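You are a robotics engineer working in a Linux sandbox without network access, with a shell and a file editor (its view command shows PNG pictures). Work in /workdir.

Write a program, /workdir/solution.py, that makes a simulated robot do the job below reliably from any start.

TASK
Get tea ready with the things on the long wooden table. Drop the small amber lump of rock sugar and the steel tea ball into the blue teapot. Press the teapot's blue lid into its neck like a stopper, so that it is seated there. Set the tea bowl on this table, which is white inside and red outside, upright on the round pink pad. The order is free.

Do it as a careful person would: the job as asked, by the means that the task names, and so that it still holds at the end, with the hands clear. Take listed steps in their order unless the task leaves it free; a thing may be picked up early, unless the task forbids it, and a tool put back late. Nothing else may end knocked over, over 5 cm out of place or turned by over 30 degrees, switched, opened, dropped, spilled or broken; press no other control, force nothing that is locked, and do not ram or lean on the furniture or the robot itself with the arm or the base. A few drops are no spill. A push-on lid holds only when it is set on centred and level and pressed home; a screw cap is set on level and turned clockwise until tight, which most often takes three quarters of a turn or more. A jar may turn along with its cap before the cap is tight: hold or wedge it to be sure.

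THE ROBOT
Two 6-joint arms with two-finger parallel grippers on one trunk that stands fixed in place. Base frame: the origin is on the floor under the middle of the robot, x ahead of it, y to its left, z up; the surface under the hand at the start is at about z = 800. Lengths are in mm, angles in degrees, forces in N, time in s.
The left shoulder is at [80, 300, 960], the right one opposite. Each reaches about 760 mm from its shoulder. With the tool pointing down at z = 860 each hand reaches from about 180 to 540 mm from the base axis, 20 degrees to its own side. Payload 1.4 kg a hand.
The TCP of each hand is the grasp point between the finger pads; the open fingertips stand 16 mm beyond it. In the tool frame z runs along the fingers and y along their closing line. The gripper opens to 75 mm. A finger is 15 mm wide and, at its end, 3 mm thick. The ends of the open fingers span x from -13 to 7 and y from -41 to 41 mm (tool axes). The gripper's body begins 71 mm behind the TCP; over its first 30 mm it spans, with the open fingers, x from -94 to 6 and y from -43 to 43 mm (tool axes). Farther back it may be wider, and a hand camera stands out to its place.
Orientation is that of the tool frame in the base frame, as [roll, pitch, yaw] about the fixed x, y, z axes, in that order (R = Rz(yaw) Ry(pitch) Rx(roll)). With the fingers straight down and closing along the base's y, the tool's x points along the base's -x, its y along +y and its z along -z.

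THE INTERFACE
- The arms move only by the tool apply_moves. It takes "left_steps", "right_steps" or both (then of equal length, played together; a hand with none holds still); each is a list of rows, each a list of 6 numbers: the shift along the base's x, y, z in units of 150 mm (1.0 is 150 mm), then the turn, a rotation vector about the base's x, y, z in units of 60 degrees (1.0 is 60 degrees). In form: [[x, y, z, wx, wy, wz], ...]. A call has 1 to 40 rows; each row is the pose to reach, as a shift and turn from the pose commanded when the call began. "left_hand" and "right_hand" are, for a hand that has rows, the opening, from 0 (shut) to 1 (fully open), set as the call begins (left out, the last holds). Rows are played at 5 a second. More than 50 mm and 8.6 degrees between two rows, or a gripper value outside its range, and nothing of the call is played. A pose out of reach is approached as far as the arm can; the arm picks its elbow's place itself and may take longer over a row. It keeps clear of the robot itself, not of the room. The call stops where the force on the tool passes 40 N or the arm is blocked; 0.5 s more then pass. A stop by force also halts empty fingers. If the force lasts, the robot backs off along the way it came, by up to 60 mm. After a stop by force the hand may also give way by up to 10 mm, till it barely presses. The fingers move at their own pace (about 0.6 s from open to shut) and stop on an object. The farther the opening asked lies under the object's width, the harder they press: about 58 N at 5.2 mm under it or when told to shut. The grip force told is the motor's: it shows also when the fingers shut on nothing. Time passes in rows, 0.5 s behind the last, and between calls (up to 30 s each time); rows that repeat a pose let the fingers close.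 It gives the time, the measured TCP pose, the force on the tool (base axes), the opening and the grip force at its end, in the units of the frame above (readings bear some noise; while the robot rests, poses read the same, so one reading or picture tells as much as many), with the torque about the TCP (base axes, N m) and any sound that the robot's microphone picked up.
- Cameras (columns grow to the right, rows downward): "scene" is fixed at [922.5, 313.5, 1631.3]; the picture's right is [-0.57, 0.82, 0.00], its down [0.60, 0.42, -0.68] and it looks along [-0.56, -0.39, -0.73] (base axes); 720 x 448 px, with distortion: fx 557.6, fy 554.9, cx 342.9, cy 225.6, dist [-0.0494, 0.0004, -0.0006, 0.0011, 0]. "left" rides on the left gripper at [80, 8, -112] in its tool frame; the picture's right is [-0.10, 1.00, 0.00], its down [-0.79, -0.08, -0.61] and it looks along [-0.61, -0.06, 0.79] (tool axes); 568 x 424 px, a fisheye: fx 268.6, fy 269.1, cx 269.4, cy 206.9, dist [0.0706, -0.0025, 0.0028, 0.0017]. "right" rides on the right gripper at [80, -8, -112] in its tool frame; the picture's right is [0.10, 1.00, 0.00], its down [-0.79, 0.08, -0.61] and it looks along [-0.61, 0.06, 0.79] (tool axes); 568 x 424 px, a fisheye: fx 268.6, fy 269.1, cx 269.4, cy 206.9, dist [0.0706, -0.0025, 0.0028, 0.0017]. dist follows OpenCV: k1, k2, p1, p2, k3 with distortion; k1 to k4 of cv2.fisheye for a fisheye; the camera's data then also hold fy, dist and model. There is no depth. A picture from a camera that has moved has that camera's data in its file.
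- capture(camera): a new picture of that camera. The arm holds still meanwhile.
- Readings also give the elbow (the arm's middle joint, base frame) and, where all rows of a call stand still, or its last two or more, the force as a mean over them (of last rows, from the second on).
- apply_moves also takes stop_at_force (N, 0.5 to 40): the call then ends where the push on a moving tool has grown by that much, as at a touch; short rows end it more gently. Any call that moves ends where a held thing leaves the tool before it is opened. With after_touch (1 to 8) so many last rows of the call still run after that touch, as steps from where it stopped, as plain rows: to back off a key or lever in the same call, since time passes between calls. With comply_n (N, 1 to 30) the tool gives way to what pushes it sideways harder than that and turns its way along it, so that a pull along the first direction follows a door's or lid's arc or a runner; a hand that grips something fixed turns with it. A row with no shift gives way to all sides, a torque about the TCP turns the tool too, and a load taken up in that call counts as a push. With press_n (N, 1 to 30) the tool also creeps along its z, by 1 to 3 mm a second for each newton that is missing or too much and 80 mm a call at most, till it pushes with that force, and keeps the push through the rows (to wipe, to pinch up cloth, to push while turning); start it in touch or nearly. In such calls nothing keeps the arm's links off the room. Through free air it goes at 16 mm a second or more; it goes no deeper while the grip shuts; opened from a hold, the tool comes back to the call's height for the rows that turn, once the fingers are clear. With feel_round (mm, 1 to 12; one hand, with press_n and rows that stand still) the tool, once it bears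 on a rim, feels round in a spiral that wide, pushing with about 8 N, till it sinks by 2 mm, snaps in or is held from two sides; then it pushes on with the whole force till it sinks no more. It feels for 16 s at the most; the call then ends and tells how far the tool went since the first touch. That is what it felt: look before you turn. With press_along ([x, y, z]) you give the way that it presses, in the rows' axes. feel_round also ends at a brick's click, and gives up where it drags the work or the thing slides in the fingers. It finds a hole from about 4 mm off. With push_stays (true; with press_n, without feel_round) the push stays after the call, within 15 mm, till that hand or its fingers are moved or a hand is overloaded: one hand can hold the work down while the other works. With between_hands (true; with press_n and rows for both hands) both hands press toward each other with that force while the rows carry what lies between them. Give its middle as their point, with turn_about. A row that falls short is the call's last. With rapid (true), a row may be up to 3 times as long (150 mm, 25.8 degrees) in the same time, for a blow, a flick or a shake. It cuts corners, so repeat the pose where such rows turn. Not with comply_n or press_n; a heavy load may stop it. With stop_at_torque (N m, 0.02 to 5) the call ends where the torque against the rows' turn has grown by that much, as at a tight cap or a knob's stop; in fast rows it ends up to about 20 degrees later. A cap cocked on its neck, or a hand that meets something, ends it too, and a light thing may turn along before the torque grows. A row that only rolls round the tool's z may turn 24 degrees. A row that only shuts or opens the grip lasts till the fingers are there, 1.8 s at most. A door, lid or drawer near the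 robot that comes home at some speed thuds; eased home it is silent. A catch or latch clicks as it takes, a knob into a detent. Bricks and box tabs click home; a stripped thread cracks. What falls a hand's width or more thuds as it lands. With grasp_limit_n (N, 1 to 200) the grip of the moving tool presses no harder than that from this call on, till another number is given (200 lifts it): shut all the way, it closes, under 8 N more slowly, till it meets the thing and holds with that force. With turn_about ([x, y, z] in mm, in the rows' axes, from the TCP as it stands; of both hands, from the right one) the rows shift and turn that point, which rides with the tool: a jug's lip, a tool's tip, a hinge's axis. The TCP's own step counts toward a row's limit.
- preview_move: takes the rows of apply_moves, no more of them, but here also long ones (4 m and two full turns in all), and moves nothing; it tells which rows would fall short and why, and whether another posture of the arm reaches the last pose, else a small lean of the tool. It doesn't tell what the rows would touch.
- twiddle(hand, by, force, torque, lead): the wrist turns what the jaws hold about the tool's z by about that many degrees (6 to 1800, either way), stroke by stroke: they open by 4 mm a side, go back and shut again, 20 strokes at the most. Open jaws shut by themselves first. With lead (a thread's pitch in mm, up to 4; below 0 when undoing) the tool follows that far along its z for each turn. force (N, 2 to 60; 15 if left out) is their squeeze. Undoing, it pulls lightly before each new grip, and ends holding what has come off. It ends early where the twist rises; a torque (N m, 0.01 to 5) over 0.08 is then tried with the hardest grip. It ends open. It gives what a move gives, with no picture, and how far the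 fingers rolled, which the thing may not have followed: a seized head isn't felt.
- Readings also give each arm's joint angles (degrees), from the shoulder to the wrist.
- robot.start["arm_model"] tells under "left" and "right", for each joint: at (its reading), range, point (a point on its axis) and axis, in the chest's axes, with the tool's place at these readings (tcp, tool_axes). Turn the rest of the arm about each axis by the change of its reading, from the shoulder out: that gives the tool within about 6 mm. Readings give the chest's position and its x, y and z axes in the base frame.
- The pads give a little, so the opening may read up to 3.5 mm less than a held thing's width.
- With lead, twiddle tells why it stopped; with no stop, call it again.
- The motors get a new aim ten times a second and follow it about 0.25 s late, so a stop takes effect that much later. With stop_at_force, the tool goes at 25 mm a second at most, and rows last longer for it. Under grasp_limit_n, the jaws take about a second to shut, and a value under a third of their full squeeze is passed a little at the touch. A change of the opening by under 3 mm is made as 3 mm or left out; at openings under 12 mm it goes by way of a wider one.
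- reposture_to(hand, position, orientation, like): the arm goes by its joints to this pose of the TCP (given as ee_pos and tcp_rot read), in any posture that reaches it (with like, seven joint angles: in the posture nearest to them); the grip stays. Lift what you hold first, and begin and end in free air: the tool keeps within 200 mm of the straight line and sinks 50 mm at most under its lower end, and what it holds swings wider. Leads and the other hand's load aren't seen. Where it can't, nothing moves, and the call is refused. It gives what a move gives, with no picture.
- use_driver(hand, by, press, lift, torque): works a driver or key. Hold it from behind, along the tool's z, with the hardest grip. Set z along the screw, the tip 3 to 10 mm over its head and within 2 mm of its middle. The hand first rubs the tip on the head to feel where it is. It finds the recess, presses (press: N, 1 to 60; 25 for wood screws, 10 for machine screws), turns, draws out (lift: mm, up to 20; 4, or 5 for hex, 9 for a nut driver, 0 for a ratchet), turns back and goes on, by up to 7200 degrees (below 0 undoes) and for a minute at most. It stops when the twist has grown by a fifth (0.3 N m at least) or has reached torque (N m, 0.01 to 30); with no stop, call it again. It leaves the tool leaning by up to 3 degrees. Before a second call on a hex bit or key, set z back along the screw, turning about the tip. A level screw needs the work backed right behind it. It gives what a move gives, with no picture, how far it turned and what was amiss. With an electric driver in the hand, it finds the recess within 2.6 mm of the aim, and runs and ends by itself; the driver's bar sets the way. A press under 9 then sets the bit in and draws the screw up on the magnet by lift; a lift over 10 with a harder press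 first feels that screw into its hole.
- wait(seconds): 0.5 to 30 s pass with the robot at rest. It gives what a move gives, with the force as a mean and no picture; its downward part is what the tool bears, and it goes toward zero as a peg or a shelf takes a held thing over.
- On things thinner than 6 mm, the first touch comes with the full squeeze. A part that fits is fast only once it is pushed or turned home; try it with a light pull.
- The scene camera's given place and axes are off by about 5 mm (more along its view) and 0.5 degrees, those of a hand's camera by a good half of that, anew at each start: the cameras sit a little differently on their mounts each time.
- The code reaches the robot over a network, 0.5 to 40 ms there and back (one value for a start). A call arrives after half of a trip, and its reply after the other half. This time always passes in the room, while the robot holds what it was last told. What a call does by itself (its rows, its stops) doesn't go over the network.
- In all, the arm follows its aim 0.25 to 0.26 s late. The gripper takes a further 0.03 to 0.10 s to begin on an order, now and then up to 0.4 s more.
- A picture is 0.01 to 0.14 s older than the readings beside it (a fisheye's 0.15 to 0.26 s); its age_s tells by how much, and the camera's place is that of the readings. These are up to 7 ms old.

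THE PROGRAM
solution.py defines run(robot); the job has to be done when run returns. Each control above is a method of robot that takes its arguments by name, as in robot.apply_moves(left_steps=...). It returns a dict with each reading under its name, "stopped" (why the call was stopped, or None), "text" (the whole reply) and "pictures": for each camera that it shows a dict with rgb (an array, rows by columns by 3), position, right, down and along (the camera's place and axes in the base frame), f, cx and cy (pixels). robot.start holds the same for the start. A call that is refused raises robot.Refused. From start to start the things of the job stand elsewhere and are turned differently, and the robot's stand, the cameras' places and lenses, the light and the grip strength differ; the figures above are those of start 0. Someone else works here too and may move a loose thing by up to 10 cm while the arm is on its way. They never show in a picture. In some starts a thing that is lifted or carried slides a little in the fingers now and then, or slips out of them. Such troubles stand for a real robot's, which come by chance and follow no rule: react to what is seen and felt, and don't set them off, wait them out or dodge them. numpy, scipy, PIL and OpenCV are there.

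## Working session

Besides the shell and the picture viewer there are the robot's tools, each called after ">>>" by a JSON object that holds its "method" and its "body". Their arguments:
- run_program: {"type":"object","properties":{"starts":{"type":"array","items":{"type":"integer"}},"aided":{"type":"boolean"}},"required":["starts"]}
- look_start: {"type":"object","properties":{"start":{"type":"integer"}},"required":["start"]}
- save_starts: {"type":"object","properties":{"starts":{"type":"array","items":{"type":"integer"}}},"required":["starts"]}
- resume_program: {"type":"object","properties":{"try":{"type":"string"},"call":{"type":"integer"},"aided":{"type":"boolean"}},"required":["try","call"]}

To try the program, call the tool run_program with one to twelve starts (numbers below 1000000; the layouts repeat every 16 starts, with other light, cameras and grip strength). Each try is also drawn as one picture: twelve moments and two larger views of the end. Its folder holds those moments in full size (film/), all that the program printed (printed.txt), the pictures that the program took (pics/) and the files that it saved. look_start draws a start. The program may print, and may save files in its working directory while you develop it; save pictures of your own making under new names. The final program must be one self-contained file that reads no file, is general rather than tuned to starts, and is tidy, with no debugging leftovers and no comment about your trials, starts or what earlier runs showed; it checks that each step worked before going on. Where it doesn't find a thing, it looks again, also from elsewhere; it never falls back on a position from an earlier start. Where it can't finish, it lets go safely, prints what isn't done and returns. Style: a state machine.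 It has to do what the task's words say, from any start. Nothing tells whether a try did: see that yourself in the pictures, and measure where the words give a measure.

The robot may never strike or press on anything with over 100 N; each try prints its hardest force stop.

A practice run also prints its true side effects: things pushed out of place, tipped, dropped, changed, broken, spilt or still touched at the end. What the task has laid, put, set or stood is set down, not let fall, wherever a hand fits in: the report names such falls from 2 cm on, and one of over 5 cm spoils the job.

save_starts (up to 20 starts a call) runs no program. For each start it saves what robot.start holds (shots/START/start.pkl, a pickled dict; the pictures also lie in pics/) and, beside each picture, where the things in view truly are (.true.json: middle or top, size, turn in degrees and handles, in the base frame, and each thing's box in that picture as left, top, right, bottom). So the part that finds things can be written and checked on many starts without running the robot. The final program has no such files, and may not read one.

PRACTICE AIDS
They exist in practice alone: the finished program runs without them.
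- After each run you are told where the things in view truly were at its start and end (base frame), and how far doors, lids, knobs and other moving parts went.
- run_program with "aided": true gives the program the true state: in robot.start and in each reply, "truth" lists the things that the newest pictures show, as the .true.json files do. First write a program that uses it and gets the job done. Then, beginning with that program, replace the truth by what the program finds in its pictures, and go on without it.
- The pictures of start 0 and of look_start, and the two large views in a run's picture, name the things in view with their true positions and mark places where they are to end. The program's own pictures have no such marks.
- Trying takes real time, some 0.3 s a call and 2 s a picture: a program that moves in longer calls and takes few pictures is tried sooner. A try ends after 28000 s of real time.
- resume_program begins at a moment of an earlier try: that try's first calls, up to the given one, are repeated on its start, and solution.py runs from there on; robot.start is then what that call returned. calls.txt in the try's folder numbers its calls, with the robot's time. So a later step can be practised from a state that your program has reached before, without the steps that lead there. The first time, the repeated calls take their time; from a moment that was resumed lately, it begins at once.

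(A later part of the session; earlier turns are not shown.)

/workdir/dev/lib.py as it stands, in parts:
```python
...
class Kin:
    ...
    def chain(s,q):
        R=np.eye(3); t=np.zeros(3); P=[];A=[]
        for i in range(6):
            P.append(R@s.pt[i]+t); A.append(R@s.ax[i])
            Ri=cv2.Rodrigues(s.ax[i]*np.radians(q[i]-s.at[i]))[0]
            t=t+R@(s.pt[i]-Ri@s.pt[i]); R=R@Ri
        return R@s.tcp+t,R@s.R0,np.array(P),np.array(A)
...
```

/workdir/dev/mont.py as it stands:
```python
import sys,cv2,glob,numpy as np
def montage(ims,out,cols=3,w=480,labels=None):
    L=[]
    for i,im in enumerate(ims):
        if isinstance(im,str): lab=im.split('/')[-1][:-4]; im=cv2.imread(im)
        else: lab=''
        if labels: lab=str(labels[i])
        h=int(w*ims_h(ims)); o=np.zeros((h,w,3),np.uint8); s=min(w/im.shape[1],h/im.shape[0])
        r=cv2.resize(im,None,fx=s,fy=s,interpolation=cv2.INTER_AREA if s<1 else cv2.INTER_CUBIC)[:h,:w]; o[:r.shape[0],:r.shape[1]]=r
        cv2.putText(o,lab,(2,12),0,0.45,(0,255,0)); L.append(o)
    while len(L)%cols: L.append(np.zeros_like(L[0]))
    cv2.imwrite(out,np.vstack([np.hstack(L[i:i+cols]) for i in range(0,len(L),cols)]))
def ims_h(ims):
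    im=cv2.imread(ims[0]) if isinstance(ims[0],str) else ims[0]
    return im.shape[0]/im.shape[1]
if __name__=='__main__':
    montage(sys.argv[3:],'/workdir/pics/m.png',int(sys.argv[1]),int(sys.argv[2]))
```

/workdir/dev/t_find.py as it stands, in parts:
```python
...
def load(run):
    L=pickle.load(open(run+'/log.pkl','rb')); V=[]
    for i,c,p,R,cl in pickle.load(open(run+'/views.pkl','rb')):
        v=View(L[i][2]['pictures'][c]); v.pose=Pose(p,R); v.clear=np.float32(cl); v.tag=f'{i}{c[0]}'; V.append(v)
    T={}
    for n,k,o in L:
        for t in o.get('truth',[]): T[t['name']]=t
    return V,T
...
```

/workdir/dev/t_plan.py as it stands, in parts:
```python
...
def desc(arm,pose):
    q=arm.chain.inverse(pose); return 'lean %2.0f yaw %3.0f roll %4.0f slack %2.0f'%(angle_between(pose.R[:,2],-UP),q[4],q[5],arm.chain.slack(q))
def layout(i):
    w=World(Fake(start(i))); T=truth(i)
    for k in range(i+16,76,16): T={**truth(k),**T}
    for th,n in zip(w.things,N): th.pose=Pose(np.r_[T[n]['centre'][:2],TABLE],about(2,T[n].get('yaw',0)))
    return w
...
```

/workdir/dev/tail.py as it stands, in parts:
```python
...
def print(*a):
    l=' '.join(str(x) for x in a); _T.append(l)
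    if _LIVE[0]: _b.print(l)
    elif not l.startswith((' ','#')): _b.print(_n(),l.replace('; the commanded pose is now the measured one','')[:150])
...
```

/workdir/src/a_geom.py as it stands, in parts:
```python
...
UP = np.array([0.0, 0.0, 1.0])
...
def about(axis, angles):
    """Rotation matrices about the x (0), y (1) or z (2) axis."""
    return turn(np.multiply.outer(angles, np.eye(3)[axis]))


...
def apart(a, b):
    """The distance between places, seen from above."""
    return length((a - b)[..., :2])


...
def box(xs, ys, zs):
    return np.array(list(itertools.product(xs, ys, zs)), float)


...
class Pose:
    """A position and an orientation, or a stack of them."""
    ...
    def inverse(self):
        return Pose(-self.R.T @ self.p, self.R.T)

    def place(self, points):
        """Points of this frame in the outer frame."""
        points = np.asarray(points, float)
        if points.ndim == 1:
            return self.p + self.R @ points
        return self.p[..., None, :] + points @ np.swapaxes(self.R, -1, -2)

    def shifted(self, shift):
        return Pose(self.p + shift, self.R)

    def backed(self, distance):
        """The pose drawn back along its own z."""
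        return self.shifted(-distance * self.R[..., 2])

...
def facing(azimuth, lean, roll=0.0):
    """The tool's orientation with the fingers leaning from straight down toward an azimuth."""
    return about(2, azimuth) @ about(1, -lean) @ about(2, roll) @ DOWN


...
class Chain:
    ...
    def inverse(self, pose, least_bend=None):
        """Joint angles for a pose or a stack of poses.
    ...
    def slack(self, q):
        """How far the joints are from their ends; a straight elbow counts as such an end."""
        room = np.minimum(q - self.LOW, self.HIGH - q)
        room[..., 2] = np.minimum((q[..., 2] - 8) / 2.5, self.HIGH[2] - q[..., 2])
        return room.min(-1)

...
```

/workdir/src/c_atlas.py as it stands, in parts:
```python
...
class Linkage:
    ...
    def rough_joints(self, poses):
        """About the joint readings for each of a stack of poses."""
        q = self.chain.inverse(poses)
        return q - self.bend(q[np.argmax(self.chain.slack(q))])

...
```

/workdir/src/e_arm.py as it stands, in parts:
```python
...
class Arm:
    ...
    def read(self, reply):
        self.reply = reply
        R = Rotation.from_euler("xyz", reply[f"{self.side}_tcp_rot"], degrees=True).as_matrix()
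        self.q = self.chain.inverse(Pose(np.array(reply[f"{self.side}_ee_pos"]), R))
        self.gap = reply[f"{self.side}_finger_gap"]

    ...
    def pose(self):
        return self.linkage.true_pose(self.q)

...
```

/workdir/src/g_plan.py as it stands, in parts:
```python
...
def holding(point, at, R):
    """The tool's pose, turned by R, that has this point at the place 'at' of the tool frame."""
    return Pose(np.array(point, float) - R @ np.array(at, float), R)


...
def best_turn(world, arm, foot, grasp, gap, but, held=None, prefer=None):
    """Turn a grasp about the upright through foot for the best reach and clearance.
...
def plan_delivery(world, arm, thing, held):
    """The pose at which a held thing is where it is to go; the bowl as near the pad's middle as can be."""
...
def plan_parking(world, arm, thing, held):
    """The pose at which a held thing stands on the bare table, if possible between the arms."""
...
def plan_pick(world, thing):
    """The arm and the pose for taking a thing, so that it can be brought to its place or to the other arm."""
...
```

```bash
cd /workdir && cat runs/023_start34/trace.txt | cut -c1-220 | head -90; echo ======; tail -45 runs/023_start35/trace.txt | cut -c1-220; echo =====; grep -E "STATE|Setback" runs/023_start33/trace.txt | tr '\n' ';'
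```

```text
#0 STATE survey None
   #13 look 245 [-0.4  3.4  1.  -1.6  0.8 -0.8]
   #13 look 614 [-2.8 -1.1 -1.3  2.8  0.  -2.3]
   #13 look 323 [ 2.7 -1.6 -0.6  0.3 -0.5 -0.3]
   #13 locate pad 5 True [ 741.1 -214.7  799. ]  (0.84 0.65 2.7)
   #13 locate teapot 5 True [469.3 -16.7 799.7]  (0.41 0.69 6.2)
   #13 locate tea bowl 5 True [321.4 -95.1 799.9]  (0.77 0.94 3.3) (0.53 0.32 1.3 @257,-294)
   #13 locate lid 5 True [ 575.3 -446.1  800.8]  (0.85 0.76 4.0)
   #13 locate sugar 5 True [441.3  73.3 799.8]  (0.77 0.92 2.3)
   #13 locate tea ball 5 True [295.5  79.7 799. ]  (0.50 0.66 3.0)
#13 STATE choose None
#14 STATE fetch tea ball
   #16 look 237 [-3.3  0.1 -4.  -1.   0.1 -0. ]
   #16 locate tea ball 1 True [295.5  80.1 800.6] [-0.1  0.4  1.6] (K 0.67 1.0) (0.69 0.62 1.0)
   #18 locate tea ball 1 True [294.9  80.7 800.9] [-0.6  0.5  0.3] (K 0.62 1.0) (0.69 0.60 1.0)
   #21 locate tea ball 1 True [294.7  82.9 800.7] [-0.2  2.2 -0.2] (K 0.55 1.0) (0.69 0.48 1.0)
   #24 grip right 0 -> 38.7 16.4 [291.9  80.5 821.9] lean 8
#25 STATE carry tea ball
#26 STATE drop tea ball
   #28 locate teapot 1 True [469.6 -14.  800.8] [0.3 2.7 1.1] (K 0.76 2.1) (0.53 0.76 2.1)
   #31 locate teapot 1 True [469.6 -13.9 800.3] [ 0.   0.1 -0.5] (K 0.51 1.6) (0.53 0.46 1.6)
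   #32 grip right 48.7 -> 48.8 0.1 [467.8 -17.  923.7] lean 20
#34 STATE confirm_drop tea ball
   #37 locate tea ball 2 False   
#37 STATE choose tea ball
#38 STATE fetch sugar
Setback: no hand can take the sugar
#38 STATE recover sugar
#38 STATE choose sugar
#39 STATE fetch sugar
Setback: no hand can take the sugar
#39 STATE recover sugar
#39 STATE choose sugar
#40 STATE fetch sugar
Setback: no hand can take the sugar
#40 STATE recover sugar
#40 STATE choose sugar
#41 STATE fetch tea bowl
   #43 locate tea bowl 1 True [321.  -92.3 800.9] [-0.4  2.8  0.9] (K 0.92 0.6) (0.74 0.97 0.6)
   #45 locate tea bowl 1 True [321.1 -92.3 800.9] [ 0.1 -0.  -0. ] (K 0.81 0.5) (0.71 0.94 0.5)
   #48 locate tea bowl 1 True [319.  -98.5 801.7] [-2.1 -6.2  0.9] (K 0.84 0.5) (0.71 0.63 0.5 @315,-84) (0.58 0.59 0.5 @327,-72)
   #51 grip right 0 -> 2.6 33.5 [ 338.5 -145.2  848.9] lean 46
#52 STATE carry tea bowl
   #53 load None [-1.4 -2.8  3.8 -1.3 -2.5 -0.2] at [ 315.6 -101.1  829.1] tilt 1.7 fits 0.98 0.33 0.48 0.70 0.29
#53 STATE set_down tea bowl
   #55 look 134 [ 0.1 -0.2  5.2  0.2 -0.5  0.6]
   #55 locate pad 1 True [ 742.6 -210.2  800.3] [1.5 4.5 1.3] (K 0.67 0.4) (0.68 0.29 0.4 @732,-206) (0.47 0.56 0.4 @754,-213)
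   #55 load None [-0.2  0.4  0.7  0.  -0.  -0. ] at [ 725.5 -214.5  847. ] tilt 1.4 fits 0.95 0.32 0.14 0.44 0.28
   #58 load None [-0.1  0.4  0.5 -0.  -0.   0. ] at [ 736.9 -217.4  820.9] tilt 0.8 fits 0.95 0.34 0.19 0.45 0.26
   #59 grip right 32 -> 31.7 0.0 [ 708.  -257.5  871.1] lean 44
   #61 locate tea bowl 1 True [ 735.3 -216.8  816.5] [-1.6  0.7 -4.4] (K 0.90 1.0) (0.82 0.97 1.0)
#61 STATE choose tea bowl
#63 STATE fetch sugar
Setback: no hand can take the sugar
#63 STATE recover sugar
#63 STATE choose sugar
#64 STATE fetch sugar
Setback: no hand can take the sugar
#64 STATE recover sugar
#64 STATE choose sugar
#65 STATE fetch sugar
Setback: no hand can take the sugar
#65 STATE recover sugar
#65 STATE choose sugar
#66 STATE fetch sugar
Setback: no hand can take the sugar
#66 STATE recover sugar
#66 STATE choose sugar
#67 STATE fetch sugar
Setback: no hand can take the sugar
#67 STATE recover sugar
#67 STATE choose sugar
#68 STATE fetch sugar
Setback: no hand can take the sugar
#68 STATE recover sugar
#68 STATE choose sugar
#69 STATE fetch sugar
Setback: no hand can take the sugar
#69 STATE recover sugar
#69 STATE choose sugar
#70 STATE fetch lid
   #72 locate lid 1 True [ 574.8 -442.8  801.2] [-0.5  3.4  0.4] (K 0.68 1.0) (0.77 0.80 1.0)
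   #74 locate lid 1 True [ 574.5 -442.4  801. ] [-0.3  0.3 -0.2] (K 0.55 1.0) (0.74 0.53 1.0)
   #76 locate lid 1 True [ 574.5 -442.3  800.4] [-0.   0.1 -0.6] (K 0.54 0.9) (0.71 0.58 0.9)
   #79 grip right 0 -> 20.8 55.1 [ 571.  -441.6  845.7] lean 22
#80 STATE carry lid
   #81 load None [-1.7  0.2 -1.   0.3 -2.3  0.2] at [ 569.8 -442.1  829.2] tilt 1.6 fits 0.78 0.84 0.70 0.27 0.41
#81 STATE seat lid
   #83 locate teapot 1 True [470.4 -13.5 801. ] [0.7 0.4 0.7] (K 0.71 1.4) (0.66 0.69 1.4) (0.59 0.52 0.5 @507,15)
   #83 load None [ 2.2  0.5 -2.5  0.8  2.2 -0.2] at [451.1 -28.  977.8] tilt 1.8 fits 0.62 0.74 0.23 0.58 0.24
======
   #76 locate teapot 1 True [442.6  46.5 800.6] [-0.4 -1.1 -0.1] (K 0.69 1.3) (0.63 0.45 0.5 @480,80) (0.45 0.72 1.3)
   #76 load None [ 1.6  0.2 -2.6 -0.   1.6 -0. ] at [424.   29.8 970.1] tilt 2.4 fits 0.67 0.73 0.69 0.33 0.28
   #80 locate teapot 1 True [442.7  46.5 800.4] [ 0.1  0.  -0.2] (K 0.64 1.2) (0.62 0.39 0.5 @479,82)
   #80 load None [-1.8 -0.1  3.  -0.3 -1.9  0.1] at [445.4  50.2 931. ] tilt 2.3 fits 0.78 0.58 0.65 0.33 0.28
   #83 locate teapot 1 True [442.7  46.6 800.2] [ 0.   0.1 -0.2] (K 0.53 0.9) (0.49 0.55 0.9)
   #83 load None [ 0.7  0.  -1.2  0.   0.7 -0.1] at [442.   45.7 919.5] tilt 0.9 fits 0.69 0.73 0.67 0.33 0.19
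   #90 locate teapot 1 True [442.8  46.6 799.9] [ 0.1  0.  -0.3] (K 0.44 0.9)
   #90 load None [-0.6 -0.2  0.4 -0.2 -0.4  0. ] at [444.6  47.5 905.7] tilt 1.2 fits 0.50 0.62 0.62 0.20 0.21
#90 STATE press lid
  #91 !! stopped in row 8 (right hand): the arm was blocked; the commanded pose is now the measured one []
   #92 exert [  3.2   2.8 -38. ] felt [-2.6 -2.2 30.4] moved [-0.1  0.6 -0.6  0.1 -0.1  0. ]
  #93 !! stopped in row 8 (right hand): the arm was blocked; the commanded pose is now the measured one []
   #94 exert [  3.2   2.8 -38. ] felt [-2.6 -2.2 30.4] moved [ 0.2  0.2  1.1 -0.1 -0.1  0.2]
   #95 load None [-0.2  0.4 -0.  -0.2 -0.4  0.1] at [444.   47.4 906.2] tilt 1.4 fits 0.54 0.60 0.59 0.20 0.25
   #96 grip right 48 -> 48.5 0.0 [440.8  44.1 947.2] lean 26
   #98 covered True
#98 STATE choose lid
#100 STATE fetch tea bowl
   #102 look 161 [ 0.  -2.6 -1.8 -0.7 -0.  -0.3]
   #102 locate tea bowl 1 True [285.5  91.8 801.6] [-2.2  0.1  1.3] (K 0.88 1.0) (0.83 0.85 1.0)
   #103 settled [ 3.4  0.7  0.3  0.2 -0.1 -0.4]
   #104 locate tea bowl 1 True [284.7  91.9 801.7] [-0.8  0.1  0.1] (K 0.88 0.9) (0.81 0.82 0.9)
   #106 locate tea bowl 1 True [284.5  91.2 802.2] [-0.2 -0.7  0.5] (K 0.69 0.8) (0.67 0.71 0.8) (0.46 0.52 0.8 @295,139)
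   #107 grip right 0 -> 5.9 41.9 [316.8  50.1 847.4] lean 45
#108 STATE carry tea bowl
   #109 load None [-0.7 -0.4  0.6 -0.9  1.9  1.7] at [286.1  90.5 832.2] tilt 3.3 fits 0.95 0.88 0.41 0.81 0.39
#109 STATE set_down tea bowl
   #111 look 41 [-0.1  1.  -0.3 -0.1 -0.1  0.3]
   #111 locate pad 1 True [687.5 -10.8 799.3] [1.8 1.2 0.4] (K 0.72 0.4) (0.68 0.68 0.4) (0.46 0.68 0.4)
   #111 load None [-0.2  0.2  0.7  0.1 -0.1 -0.1] at [673.7 -17.1 838.6] tilt 1.6 fits 1.00 0.98 0.43 0.59 0.20
   #116 look 24 [ 0.6 -1.1  0.8 -0.  -0.2 -0.4]
   #116 load None [ 0.1 -0.2 -0.2 -0.  -0.   0. ] at [680.6 -15.8 825.8] tilt 1.2 fits 0.86 0.41 0.30 0.43 0.24
Setback: the tea bowl does not sit right
#116 STATE recover tea bowl
#117 STATE carry tea bowl
   #118 load None [-0.  -0.1  0.   0.1 -0.  -0.1] at [683.  -15.4 852.5] tilt 1.6 fits 0.88 0.29 0.27 0.48 0.12
#118 STATE set_down tea bowl
   #120 locate pad 1 True [687.6 -10.9 799.3] [ 0.1 -0.1  0. ] (K 0.76 0.4) (0.71 0.80 0.4)
   #120 load None [-0.1  0.1  0.3 -0.   0.   0. ] at [674.3 -14.4 840.6] tilt 1.0 fits 0.98 0.75 0.34 0.43 0.19
   #123 look 16 [ 0.2  0.5  0.5  0.1 -0.1  0.2]
   #123 load None [-0. -0.  0.  0. -0. -0.] at [680.7 -13.5 816.8] tilt 0.8 fits 0.98 0.65 0.45 0.41 0.26
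   #124 grip right 32 -> 32.0 0.1 [669.8 -63.8 863.9] lean 47
   #126 locate tea bowl 1 True [677.7 -13.5 816.8] [-3. -0.  0.] (K 0.90 1.0) (0.83 0.88 1.0)
#126 STATE choose tea bowl
END calls 129 cpu 30 MB 330
=====
#0 STATE survey None;#13 STATE choose None;#14 STATE fetch tea ball;#22 STATE carry tea ball;#23 STATE drop tea ball;#31 STATE confirm_drop tea ball;#34 STATE choose tea ball;#35 STATE fetch sugar;#47 STATE carry sugar;#48 STATE drop sugar;#58 STATE confirm_drop sugar;#61 STATE choose sugar;#62 STATE fetch lid;#72 STATE carry lid;#73 STATE park lid;#80 STATE choose lid;#82 STATE fetch lid;#93 STATE carry lid;#94 STATE park lid;#101 STATE choose lid;#103 STATE fetch lid;#113 STATE carry lid;#114 STATE park lid;#121 STATE choose lid;#123 STATE fetch tea bowl;#132 STATE carry tea bowl;#133 STATE set_down tea bowl;#143 STATE choose tea bowl;#145 STATE fetch lid;#156 STATE carry lid;#157 STATE seat lid;#170 STATE press lid;#178 STATE choose lid;
```

View /workdir/runs/023_start34/film.png

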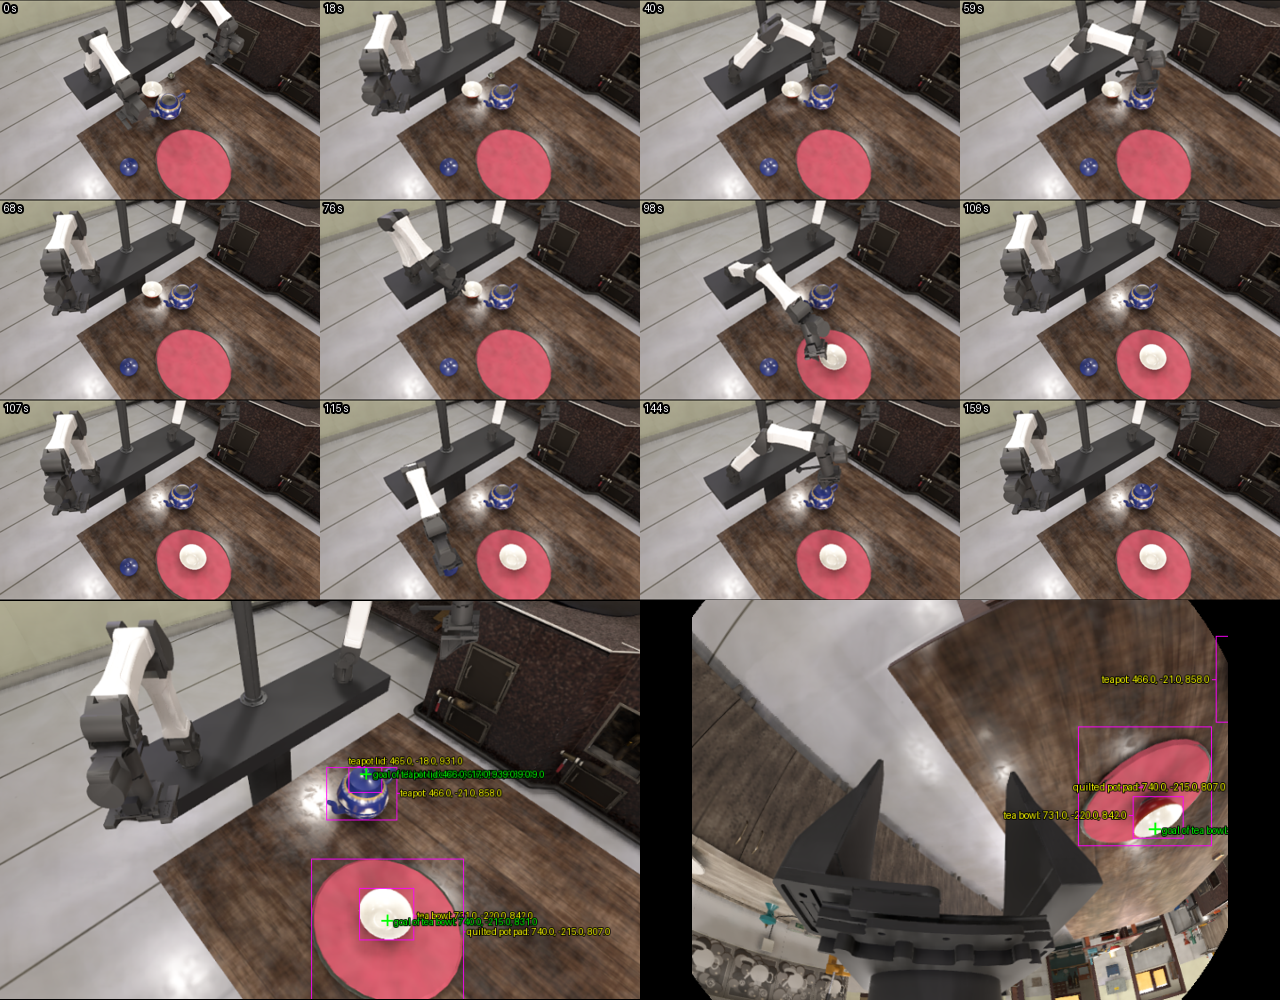

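```bash
cd /workdir && cat dev/t_plan.py dev/base.py; sed -n '/#62 STATE/,/#123 STATE/p' runs/023_start33/trace.txt | cut -c1-200; grep -h "has moved\|not where" runs/0{1[3-9],2[0-3]}_*/printed.txt | sort | uniq -c | sort -rn | head -5; ls runs | wc -l
```

```text
exec(open('/workdir/dev/base.py').read())
N=['quilted pot pad','teapot','tea bowl','teapot lid','rock sugar lump','filled tea ball']
class Fake:
    def __init__(s,st): s.start=st
def desc(arm,pose):
    q=arm.chain.inverse(pose); return 'lean %2.0f yaw %3.0f roll %4.0f slack %2.0f'%(angle_between(pose.R[:,2],-UP),q[4],q[5],arm.chain.slack(q))
def layout(i):
    w=World(Fake(start(i))); T=truth(i)
    for k in range(i+16,76,16): T={**truth(k),**T}
    for th,n in zip(w.things,N): th.pose=Pose(np.r_[T[n]['centre'][:2],TABLE],about(2,T[n].get('yaw',0)))
    return w
def go(w,i,only=None):
    for th in (w.ball,w.sugar,w.lid,w.bowl):
        t0=time.time()
        if not only or th.name in only:
            try: arm,pose=plan_pick(w,th)
            except Setback as e: print(i,e,th.pose.p); continue
            held=pose.inverse()@th.pose
            c,p2=plan_delivery(w,arm,th,held); tag=''
            if p2 is None: c,p2=plan_parking(w,arm,th,held); tag='PARK'
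            end=(p2@held).place([0,0,th.outlines[0].height if th in (w.ball,w.sugar) else 0])
            print(i,'%-8s'%th.name,arm.side[0],desc(arm,pose),'room %3.0f'%w.clearance(arm,pose[None],th.opening,(th,))[0],'| cost %.1f'%c,desc(arm,p2),(end-(w.pad if th is w.bowl else w.pot).pose.p).round(0),tag,'%.1fs'%(time.time()-t0),flush=True)
        if th is w.lid: th.pose=Pose(w.pot.seat,np.eye(3))
        elif th is not w.bowl: th.pose=None
if __name__=='__main__':
    for i in map(int,sys.argv[1:]): go(layout(i),i)
import sys,pickle,json,glob,time; sys.path.insert(0,'/workdir/dev')
for _f in sorted(glob.glob('/workdir/src/[a-z]_*.py')): exec(compile(open(_f).read(),_f,'exec'))
from mont import montage
from lib import start,truth
np.set_printoptions(suppress=True,linewidth=200,precision=2)
def rd(o,s): return Pose(np.array(o[s+'_ee_pos']),Rotation.from_euler('xyz',o[s+'_tcp_rot'],degrees=True).as_matrix())
def bgr(v,g=0.7): return (255*(v.rgb/255)**g).astype(np.uint8)[...,::-1].copy()

from replay import load_log
NAMES={'pad':'quilted pot pad','teapot':'teapot','tea bowl':'tea bowl','lid':'teapot lid','sugar':'rock sugar lump','tea ball':'filled tea ball'}
def cached(run):
    V=pickle.load(open(run+'/views.pkl','rb')); L=load_log(run); T={}
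    for i,(n,k,o) in enumerate(L):
        for c,p in o.get('pictures',{}).items(): T[p['file'].split('/')[-1]]={t['name']:t for t in o.get('truth',[])}
    for d in V: d['truth']=T[d['pic']['file'].split('/')[-1]]; d['run']=run.split('/')[-1]
    return V
def view_of(d):
    v=View(dict(d['pic'],rgb=cv2.imread(d['pic']['file'])[...,::-1])); v.pose=Pose(*d['pose']); sh=v.clear.shape
    v.clear=np.float32(np.unpackbits(d['clear'])[:sh[0]*sh[1]].reshape(sh)); v.past_hand=np.float32(np.unpackbits(d['past'])[:sh[0]*sh[1]].reshape(sh)); return v
def world_of(d):
    w=World.__new__(World); w.things=tea_things(); w.pad,w.pot,w.bowl,w.lid,w.sugar,w.ball=w.things
    for t in w.things: t.pose=Pose(*d['things'][t.name]) if t.name in d['things'] else None
    w.by={t.name:t for t in w.things}; return w
def draw(v,thing,pose,im=None,col=(0,255,0),Z=1):
    im=cv2.resize(bgr(v),None,fx=Z,fy=Z,interpolation=cv2.INTER_CUBIC) if im is None else im
    for o in thing.outlines:
        P=o.points(pose,v.pose.p,60)
        for u,s in zip(v.project(P),np.broadcast_to(o.shown(pose,v.pose.p,P),60)):
            if s: cv2.circle(im,tuple(np.round((u+.5)*Z-.5).astype(int)),1 if Z>1 else 0,col,-1)
    return im
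def crop(im,v,p,half,Z=1):
    u=(v.project(p)*Z).astype(int); h=int(half/v.pixel_size(p)*Z); return cv2.getRectSubPix(im,(2*h,2*h),tuple(map(float,u)))
#62 STATE fetch lid
   #64 locate lid 1 True [ 493.3 -325.6  801.1] [1.6 1.4 0.1] (K 0.73 1.0) (0.83 0.60 1.0)
   #66 locate lid 1 True [ 491.5 -325.6  801.9] [-1.7 -0.1  0.8] (K 0.67 1.0) (0.82 0.63 1.0)
   #70 locate lid 1 True [ 491.4 -325.7  800.3] [-0.2 -0.1 -1.5] (K 0.44 0.8) (0.70 0.52 0.8)
   #71 grip right 0 -> 20.8 57.1 [ 487.7 -325.9  846.8] lean 16
#72 STATE carry lid
   #73 load None [-2.  -0.2  0.6  0.8 -3.3 -0.2] at [ 489.7 -325.4  831.4] tilt 2.9 fits 0.83 0.45 0.75 0.32 0.10
#73 STATE park lid
   #77 load None [ 0.6  0.  -0.8 -0.4  0.2 -0.1] at [ 337.3 -207.9  803.1] tilt 0.8 fits 0.71 0.83 0.75 0.40 0.07
   #78 grip right 48 -> 47.8 0.0 [ 335.5 -210.1  840.9] lean 12
   #80 locate lid 1 True [ 338.1 -208.4  801.6] [ 0.8 -0.4 -1.5] (K 0.72 1.0) (0.81 0.72 1.0)
#80 STATE choose lid
#82 STATE fetch lid
   #84 locate lid 1 True [ 337.9 -208.2  801.4] [-0.2  0.2 -0.1] (K 0.72 1.0) (0.80 0.77 1.0)
   #86 locate lid 1 True [ 337.7 -208.3  802. ] [-0.2 -0.1  0.5] (K 0.63 1.0) (0.77 0.67 1.0)
   #90 locate lid 1 True [ 338.3 -208.   799.7] [ 0.6  0.3 -2.3] (K 0.52 0.8) (0.73 0.58 0.8)
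   #92 grip right 0 -> 20.8 57.2 [ 336.  -209.1  846.2] lean 16
#93 STATE carry lid
   #94 load None [-0.6  0.  -0.9  0.1 -4.1 -0.1] at [ 336.5 -209.4  832.7] tilt 3.7 fits 0.81 0.79 0.83 0.29 0.05
#94 STATE park lid
   #98 load None [-0.1 -0.   0.1  0.2 -0.1 -0. ] at [ 341.5 -211.2  802.3] tilt 0.4 fits 0.85 0.79 0.88 0.78 0.02
   #99 grip right 48 -> 47.8 0.0 [ 339.6 -212.7  845.5] lean 12
   #101 locate lid 1 True [ 340.9 -211.7  801.4] [-0.6 -0.5 -1. ] (K 0.82 1.0) (0.81 0.85 1.0)
#101 STATE choose lid
#103 STATE fetch lid
   #105 locate lid 1 True [ 340.5 -211.6  801.2] [-0.4  0.1 -0.2] (K 0.70 1.0) (0.80 0.78 1.0)
   #107 locate lid 1 True [ 339.9 -211.8  801.6] [-0.6 -0.2  0.4] (K 0.67 1.0) (0.79 0.67 1.0)
   #110 locate lid 1 True [ 340.5 -211.4  799.7] [ 0.6  0.4 -1.9] (K 0.61 0.8) (0.73 0.55 0.8)
   #112 grip right 0 -> 20.6 56.5 [ 336.9 -212.6  844.6] lean 16
#113 STATE carry lid
   #114 load None [-2.2 -0.1 -1.3  0.1 -3.8 -0. ] at [ 340.9 -210.8  833.5] tilt 3.6 fits 0.81 0.75 0.81 0.15 0.14
#114 STATE park lid
   #118 load None [-0.  -0.1 -0.1  0.  -0.3 -0. ] at [ 339.7 -214.   803. ] tilt 0.2 fits 0.74 0.71 0.74 0.71 0.16
   #119 grip right 48 -> 47.7 0.0 [ 338.3 -215.   842.3] lean 12
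   #121 locate lid 1 True [ 340.9 -212.8  801.6] [ 1.2  1.2 -1.4] (K 0.72 1.0) (0.81 0.67 1.0)
#121 STATE choose lid
#123 STATE fetch tea bowl
      5 #17 Setback: the tea ball has moved
      1 Setback: the tea ball has moved
      1 #98 Setback: the teapot is not where it was
      1 #94 Setback: the teapot has moved
      1 #85 Setback: the teapot has moved
80
```

```bash
cd /workdir && ls runs/023_start34 runs/023_start34/pics | head -60; cat dev/show.py; cat dev/replay.py; cat shots/34/pics/*scene*.true.json | head -80
```

```text
runs/023_start34:
calls.txt
film
film.png
log.pkl
pics
printed.txt
solution.py
trace.txt

runs/023_start34/pics:
000_left.json
000_left.png
000_right.json
000_right.png
000_scene.json
000_scene.png
003_left.json
003_left.png
006_left.json
006_left.png
011_right.json
011_right.png
013_right.json
013_right.png
016_scene.json
016_scene.png
017_scene.json
017_scene.png
020_right.json
020_right.png
022_right.json
022_right.png
026_right.json
026_right.png
032_right.json
032_right.png
035_right.json
035_right.png
038_right.json
038_right.png
043_right.json
043_right.png
046_scene.json
046_scene.png
047_scene.json
047_scene.png
048_scene.json
048_scene.png
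049_scene.json
049_scene.png
050_scene.json
050_scene.png
052_right.json
052_right.png
055_right.json
055_right.png
058_right.json
058_right.png
064_right.json
# show.py cols width run:call ... -> pics/m.png
import sys,os; sys.path.insert(0,'/workdir/dev')
from replay import *
from mont import montage
ims=[];labs=[];C={}
for a in sys.argv[3:]:
    r,cs=a.split(':'); r=glob.glob('/workdir/runs/'+r)[0]; L=C.setdefault(r,None) or load_log(r); C[r]=L
    for c in cs.split(','):
        i=int(c)
        while L[i][0]!='capture': i-=1
        im=cv2.imread(list(L[i][2]['pictures'].values())[0]['file']); ims.append((255*(im/255.)**.75).astype(np.uint8)); labs.append(r.split('/')[-1]+' #%d'%i)
if os.path.exists('/workdir/pics/m.png'): os.remove('/workdir/pics/m.png')
montage(ims,'/workdir/pics/m.png',int(sys.argv[1]),int(sys.argv[2]),labs)
# replays a logged run offline with the present src (or the run's own solution.py with own=True)
import sys,os,glob,pickle,cv2,numpy as np
class Stop(BaseException): pass
def load_log(run):
    L=pickle.load(open(run+'/log.pkl','rb')); pics=[f for f in sorted(glob.glob(run+'/pics/*.png'),key=lambda f:int(os.path.basename(f).split('_')[0])) if not os.path.basename(f).startswith('000')]
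    for c,p in L[0][2]['pictures'].items(): p['file']=f'{run}/pics/000_{c}.png'
    it=iter(pics)
    for n,k,o in L[1:]:
        for c,p in o.get('pictures',{}).items(): p['file']=next(it)
    return L
def with_rgb(o):
    o=dict(o); o['pictures']={c:dict(p,rgb=cv2.imread(p['file'])[...,::-1].copy()) for c,p in o.get('pictures',{}).items()}; return o
class Replay:
    replay=1
    class Refused(Exception): pass
    def __init__(s,run,until=None): s.L=load_log(run); s.i=0; s.start=with_rgb(s.L[0][2]); s.until=until or len(s.L)-1
    def __getattr__(s,n):
        def g(**k):
            if s.i>=s.until: raise Stop()
            s.i+=1
            if s.L[s.i][0]!=n or s.L[s.i][1].get('camera')!=k.get('camera'): print('DIVERGED at',s.i,n,s.L[s.i][0]); raise Stop()
            return with_rgb(s.L[s.i][2])
        return g
def replay(run,until=None,own=False,quiet=False,patch=None):
    G={'__name__':'sol'}
    files=[run+'/solution.py'] if own else sorted(glob.glob('/workdir/src/[a-z]_*.py'))+['/workdir/dev/tail.py']
    for f in files: exec(compile(open(f).read(),f,'exec'),G)
    if quiet: G['print']=lambda *a,**k:None
    if patch: patch(G)
    try: G['run'](Replay(run,until))
    except Stop: pass
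    return G,G['_R'][-1]
if __name__=='__main__':
    replay(sys.argv[1],int(sys.argv[2]) if len(sys.argv)>2 else None)
{"time_s": 0.0, "things": [{"name": "rock sugar lump", "centre": [438.0, 73.0, 808.0], "size": [26.0, 19.0, 16.0], "yaw": 68.0, "tilt": 0, "foot_top_z": [800.0, 816.0], "box": [418, 201, 428, 209]}, {"name": "teapot", "centre": [466.0, -118.0, 858.0], "size": [239.0, 131.0, 116.0], "yaw": -96.0, "tilt": 0, "foot_top_z": [800.0, 916.0], "box": [337, 208, 418, 269]}, {"name": "filled tea ball", "centre": [292.0, 78.0, 832.0], "size": [40.0, 40.0, 64.0], "yaw": 172.0, "tilt": 0, "foot_top_z": [800.0, 864.0], "box": [377, 156, 393, 177]}, {"name": "teapot lid", "centre": [571.0, -446.0, 827.0], "size": [82.0, 82.0, 54.0], "yaw": -96.0, "tilt": 0, "foot_top_z": [800.0, 854.0], "box": [269, 354, 311, 396]}, {"name": "tea bowl", "centre": [318.0, -95.0, 827.0], "size": [114.0, 108.0, 53.0], "yaw": 86.0, "tilt": 0, "foot_top_z": [800.0, 853.0], "box": [319, 181, 365, 220]}, {"name": "quilted pot pad", "centre": [740.0, -215.0, 807.0], "corners": [[572.0, -193.0, 808.0], [697.0, -376.0, 808.0], [908.0, -237.0, 808.0], [783.0, -54.0, 808.0]], "top_z": 816.0, "box": [350, 290, 521, 457]}]}
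```

```bash
cd /workdir
cat > dev/t_mc.py <<'E'
# planner on layouts with one thing shifted: t_mc.py seed count
exec(open('/workdir/dev/t_plan.py').read().split("if __name__")[0])
def gap(a,b):
    def discs(t):
        d=[(t.pose.p,{'teapot':66,'pad':163}.get(t.name,t.radius))]
        if t.name=='teapot': d+=[(p,8) for p in t.pose.place(box((-112,-96,-80,80,96,112),[0],[0]))]
        return d
    return min(apart(p,q)-r-s for p,r in discs(a) for q,s in discs(b))
def sample_layout(seed):
    rng=np.random.default_rng(seed); i=seed%16; w=layout(i)
    for _ in range(200):
        t=w.things[rng.integers(1,6)]; old=t.pose; a=rng.uniform(0,2*np.pi)
        t.pose=old.shifted(rng.uniform(50,100)*np.array([np.cos(a),np.sin(a),0]))
        if t.pose.p[0]>215+t.radius and min(gap(t,o) for o in w.things if o is not t)>8: return w,t
        t.pose=old
def try_thing(w,th):
    old=th.pose
    for relay in range(2):
        try: arm,pose=plan_pick(w,th)
        except Setback: th.pose=old; return 'nopick'
        held=pose.inverse()@th.pose
        c,p2=plan_delivery(w,arm,th,held)
        if p2 is not None:
            th.pose={w.lid:Pose(w.pot.seat,np.eye(3)),w.bowl:p2@held}.get(th); return 'ok' if not relay else 'ok-relay'
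        c,p2=plan_parking(w,arm,th,held)
        if p2 is None: th.pose=old; return 'nopark'
        th.pose=p2@held
    th.pose=old; return 'nodeliver'
if __name__=='__main__':
  for seed in range(int(sys.argv[1]),int(sys.argv[1])+int(sys.argv[2])):
    w,t=sample_layout(seed); left=[w.ball,w.sugar,w.bowl,w.lid]; res={}; p=t.pose.p.round()[:2]; t0=time.time()
    for rnd in range(2):
        for th in list(left):
            r=try_thing(w,th); res.setdefault(th.name,[]).append(r)
            if r.startswith('ok'): left.remove(th)
        if not left: break
    print(seed,seed%16,'FAIL' if left else 'ok',t.name,p,{k:v for k,v in res.items() if v!=['ok']},[(th.name,th.pose.p.round()[:2],'potgap %.0f'%gap(th,w.pot)) for th in left],'%.0fs'%(time.time()-t0),flush=True)
E
(python3 dev/t_mc.py 0 80 > /tmp/mc0.txt 2>&1 &) ; OMP_NUM_THREADS=1 timeout 560 python3 dev/t_mc.py 80 80 > /tmp/mc1.txt 2>&1; cat /tmp/mc0.txt /tmp/mc1.txt | wc -l;  cat /tmp/mc0.txt /tmp/mc1.txt | grep -v "{}"
```

```text
158
20 4 ok tea ball [370. -53.] {'sugar': ['ok-relay']} [] 3s
32 0 FAIL tea ball [416. 125.] {'tea ball': ['nopick', 'nodeliver']} [('tea ball', array([416., 125.]), 'potgap 14')] 5s
36 4 ok tea bowl [ 314. -201.] {'sugar': ['ok-relay']} [] 3s
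52 4 ok tea ball [ 356. -101.] {'sugar': ['ok-relay']} [] 3s
68 4 ok lid [ 464. -531.] {'sugar': ['ok-relay']} [] 3s
84 4 FAIL sugar [727. -15.] {'sugar': ['nopick', 'nopick']} [('sugar', array([727., -15.]), 'potgap 221')] 2s
116 4 ok lid [ 387. -394.] {'sugar': ['ok-relay']} [] 3s
132 4 ok tea ball [ 453. -149.] {'sugar': ['ok-relay']} [] 3s
```

```bash
cd /workdir && cat > /tmp/t33.py <<'E'
exec(open('/workdir/dev/t_plan.py').read().split("if __name__")[0])
w=layout(33); w.ball.pose=w.sugar.pose=None
arm=w.arms[1]
for lean in (8,12,16,19,22,28,33):
    g=holding((0,0,44),(-2.5,0,3),facing(0,lean))
    c1,p1=best_turn(w,arm,w.lid.pose.p,g,48,(w.lid,))
    c2,p2=best_turn(w,arm,w.pot.seat,g,48,(w.lid,))
    poses=Pose(w.pot.seat,about(2,np.arange(-180.,180,5)))@g
    S=[arm.chain.slack(arm.linkage.rough_joints(e)) for e in (poses,poses.backed(70),poses.shifted(30*UP))]
    i=np.argmax(np.min(S,0))
    print(lean,'%.1f %.1f'%(c1,c2),[s[i].round(1) for s in S],arm.chain.inverse(poses[i]),p2 and desc(arm,p2))
E
python3 /tmp/t33.py; python3 - <<'E'
import sys; sys.path.insert(0,'/workdir/dev')
exec(open('/workdir/dev/base.py').read())
L=pickle.load(open('/workdir/runs/023_start35/log.pkl','rb'))
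for i in range(109,124):
    n,k,o=L[i]
    if n=='apply_moves': print(i,len(k['right_steps']),np.array(k['right_steps'][-1])*[150,150,150,60,60,60],np.array(o['right_ee_pos']),np.array(o['right_joint angles']),o['right_ft_force'])
E
```

```text
8 0.2 inf [np.float64(9.5), np.float64(-18.8), np.float64(-0.2)] [22.61 43.74 36.23 92.03 -0.33 -2.37] None
12 0.2 inf [np.float64(15.1), np.float64(0.5), np.float64(9.3)] [22.55 38.1  45.8  84.11 -0.51 -2.4 ] None
16 0.2 0.6 [np.float64(18.4), np.float64(10.3), np.float64(15.0)] [22.48 33.22 53.97 76.82 -0.7  -2.42] lean 16 yaw  -1 roll   -2 slack 18
19 0.2 0.4 [np.float64(20.6), np.float64(16.6), np.float64(17.5)] [22.42 29.88 59.53 71.6  -0.84 -2.44] lean 19 yaw  -1 roll   -2 slack 21
22 0.2 0.3 [np.float64(22.7), np.float64(19.7), np.float64(19.8)] [22.37 26.78 64.73 66.51 -0.99 -2.44] lean 22 yaw  -1 roll   -2 slack 23
28 0.2 0.3 [np.float64(26.5), np.float64(24.8), np.float64(24.0)] [22.25 21.12 74.36 56.55 -1.29 -2.43] lean 28 yaw  -1 roll   -2 slack 27
33 0.2 0.3 [np.float64(29.5), np.float64(28.6), np.float64(27.1)] [22.15 16.9  81.78 48.36 -1.55 -2.39] lean 33 yaw  -2 roll   -2 slack 30
110 36 [ 354.92 -127.43   16.26   -1.02   -2.57  -40.57] [671.3 -72.  891. ] [18.7 63.4  0.  38.2 33.1 90.8 29.4] [3.4, 2.3, -1.5]
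112 3 [  2.51   0.12 -14.49   1.07  -0.77   0.03] [673.7 -73.  875.3] [18.5 63.   0.  43.1 27.9 90.5 29.8] [9.1, 3.7, -0.1]
113 2 [ 0.4   0.82  2.14  0.4  -0.31  0.23] [673.1 -73.5 875.8] [18.4 62.2  0.  44.8 26.6 90.1 29.9] [0.9, 0.6, -3.2]
114 2 [-0.36  2.22 -5.24 -0.17  0.51  0.29] [673.8 -71.6 878. ] [18.5 62.2  0.  44.5 26.5 89.9 29.9] [-5.4, -1.2, -2.5]
115 5 [ -0.21  -0.43 -17.17  -0.25   0.27   0.02] [676.2 -69.6 875.5] [18.6 62.4  0.  45.3 24.7 90.  29.9] [1.6, 1.0, 0.2]
117 4 [ 2.17  0.67 38.85  0.37 -1.16 -0.01] [677.9 -69.4 902.5] [18.6 62.1  0.  39.9 29.8 90.  29.9] [-5.3, -1.2, -1.1]
119 3 [-8.36  5.05  0.7  -0.28  1.36 -4.76] [667.4 -66.5 892. ] [19.9 61.4  0.  42.  31.1 94.1 34. ] [-1.9, -1.4, -4.0]
121 3 [  2.83  -2.06 -23.78   0.12  -0.12   0.09] [670.  -66.2 878.4] [19.8 61.6  0.  45.2 27.1 94.1 34. ] [5.8, 1.4, -0.4]
122 5 [  0.18  -1.49 -20.57  -0.14   0.41   0.07] [672.8 -67.1 866.6] [19.7 61.8  0.  48.2 23.  93.9 33.9] [0.2, 0.1, 0.0]
```

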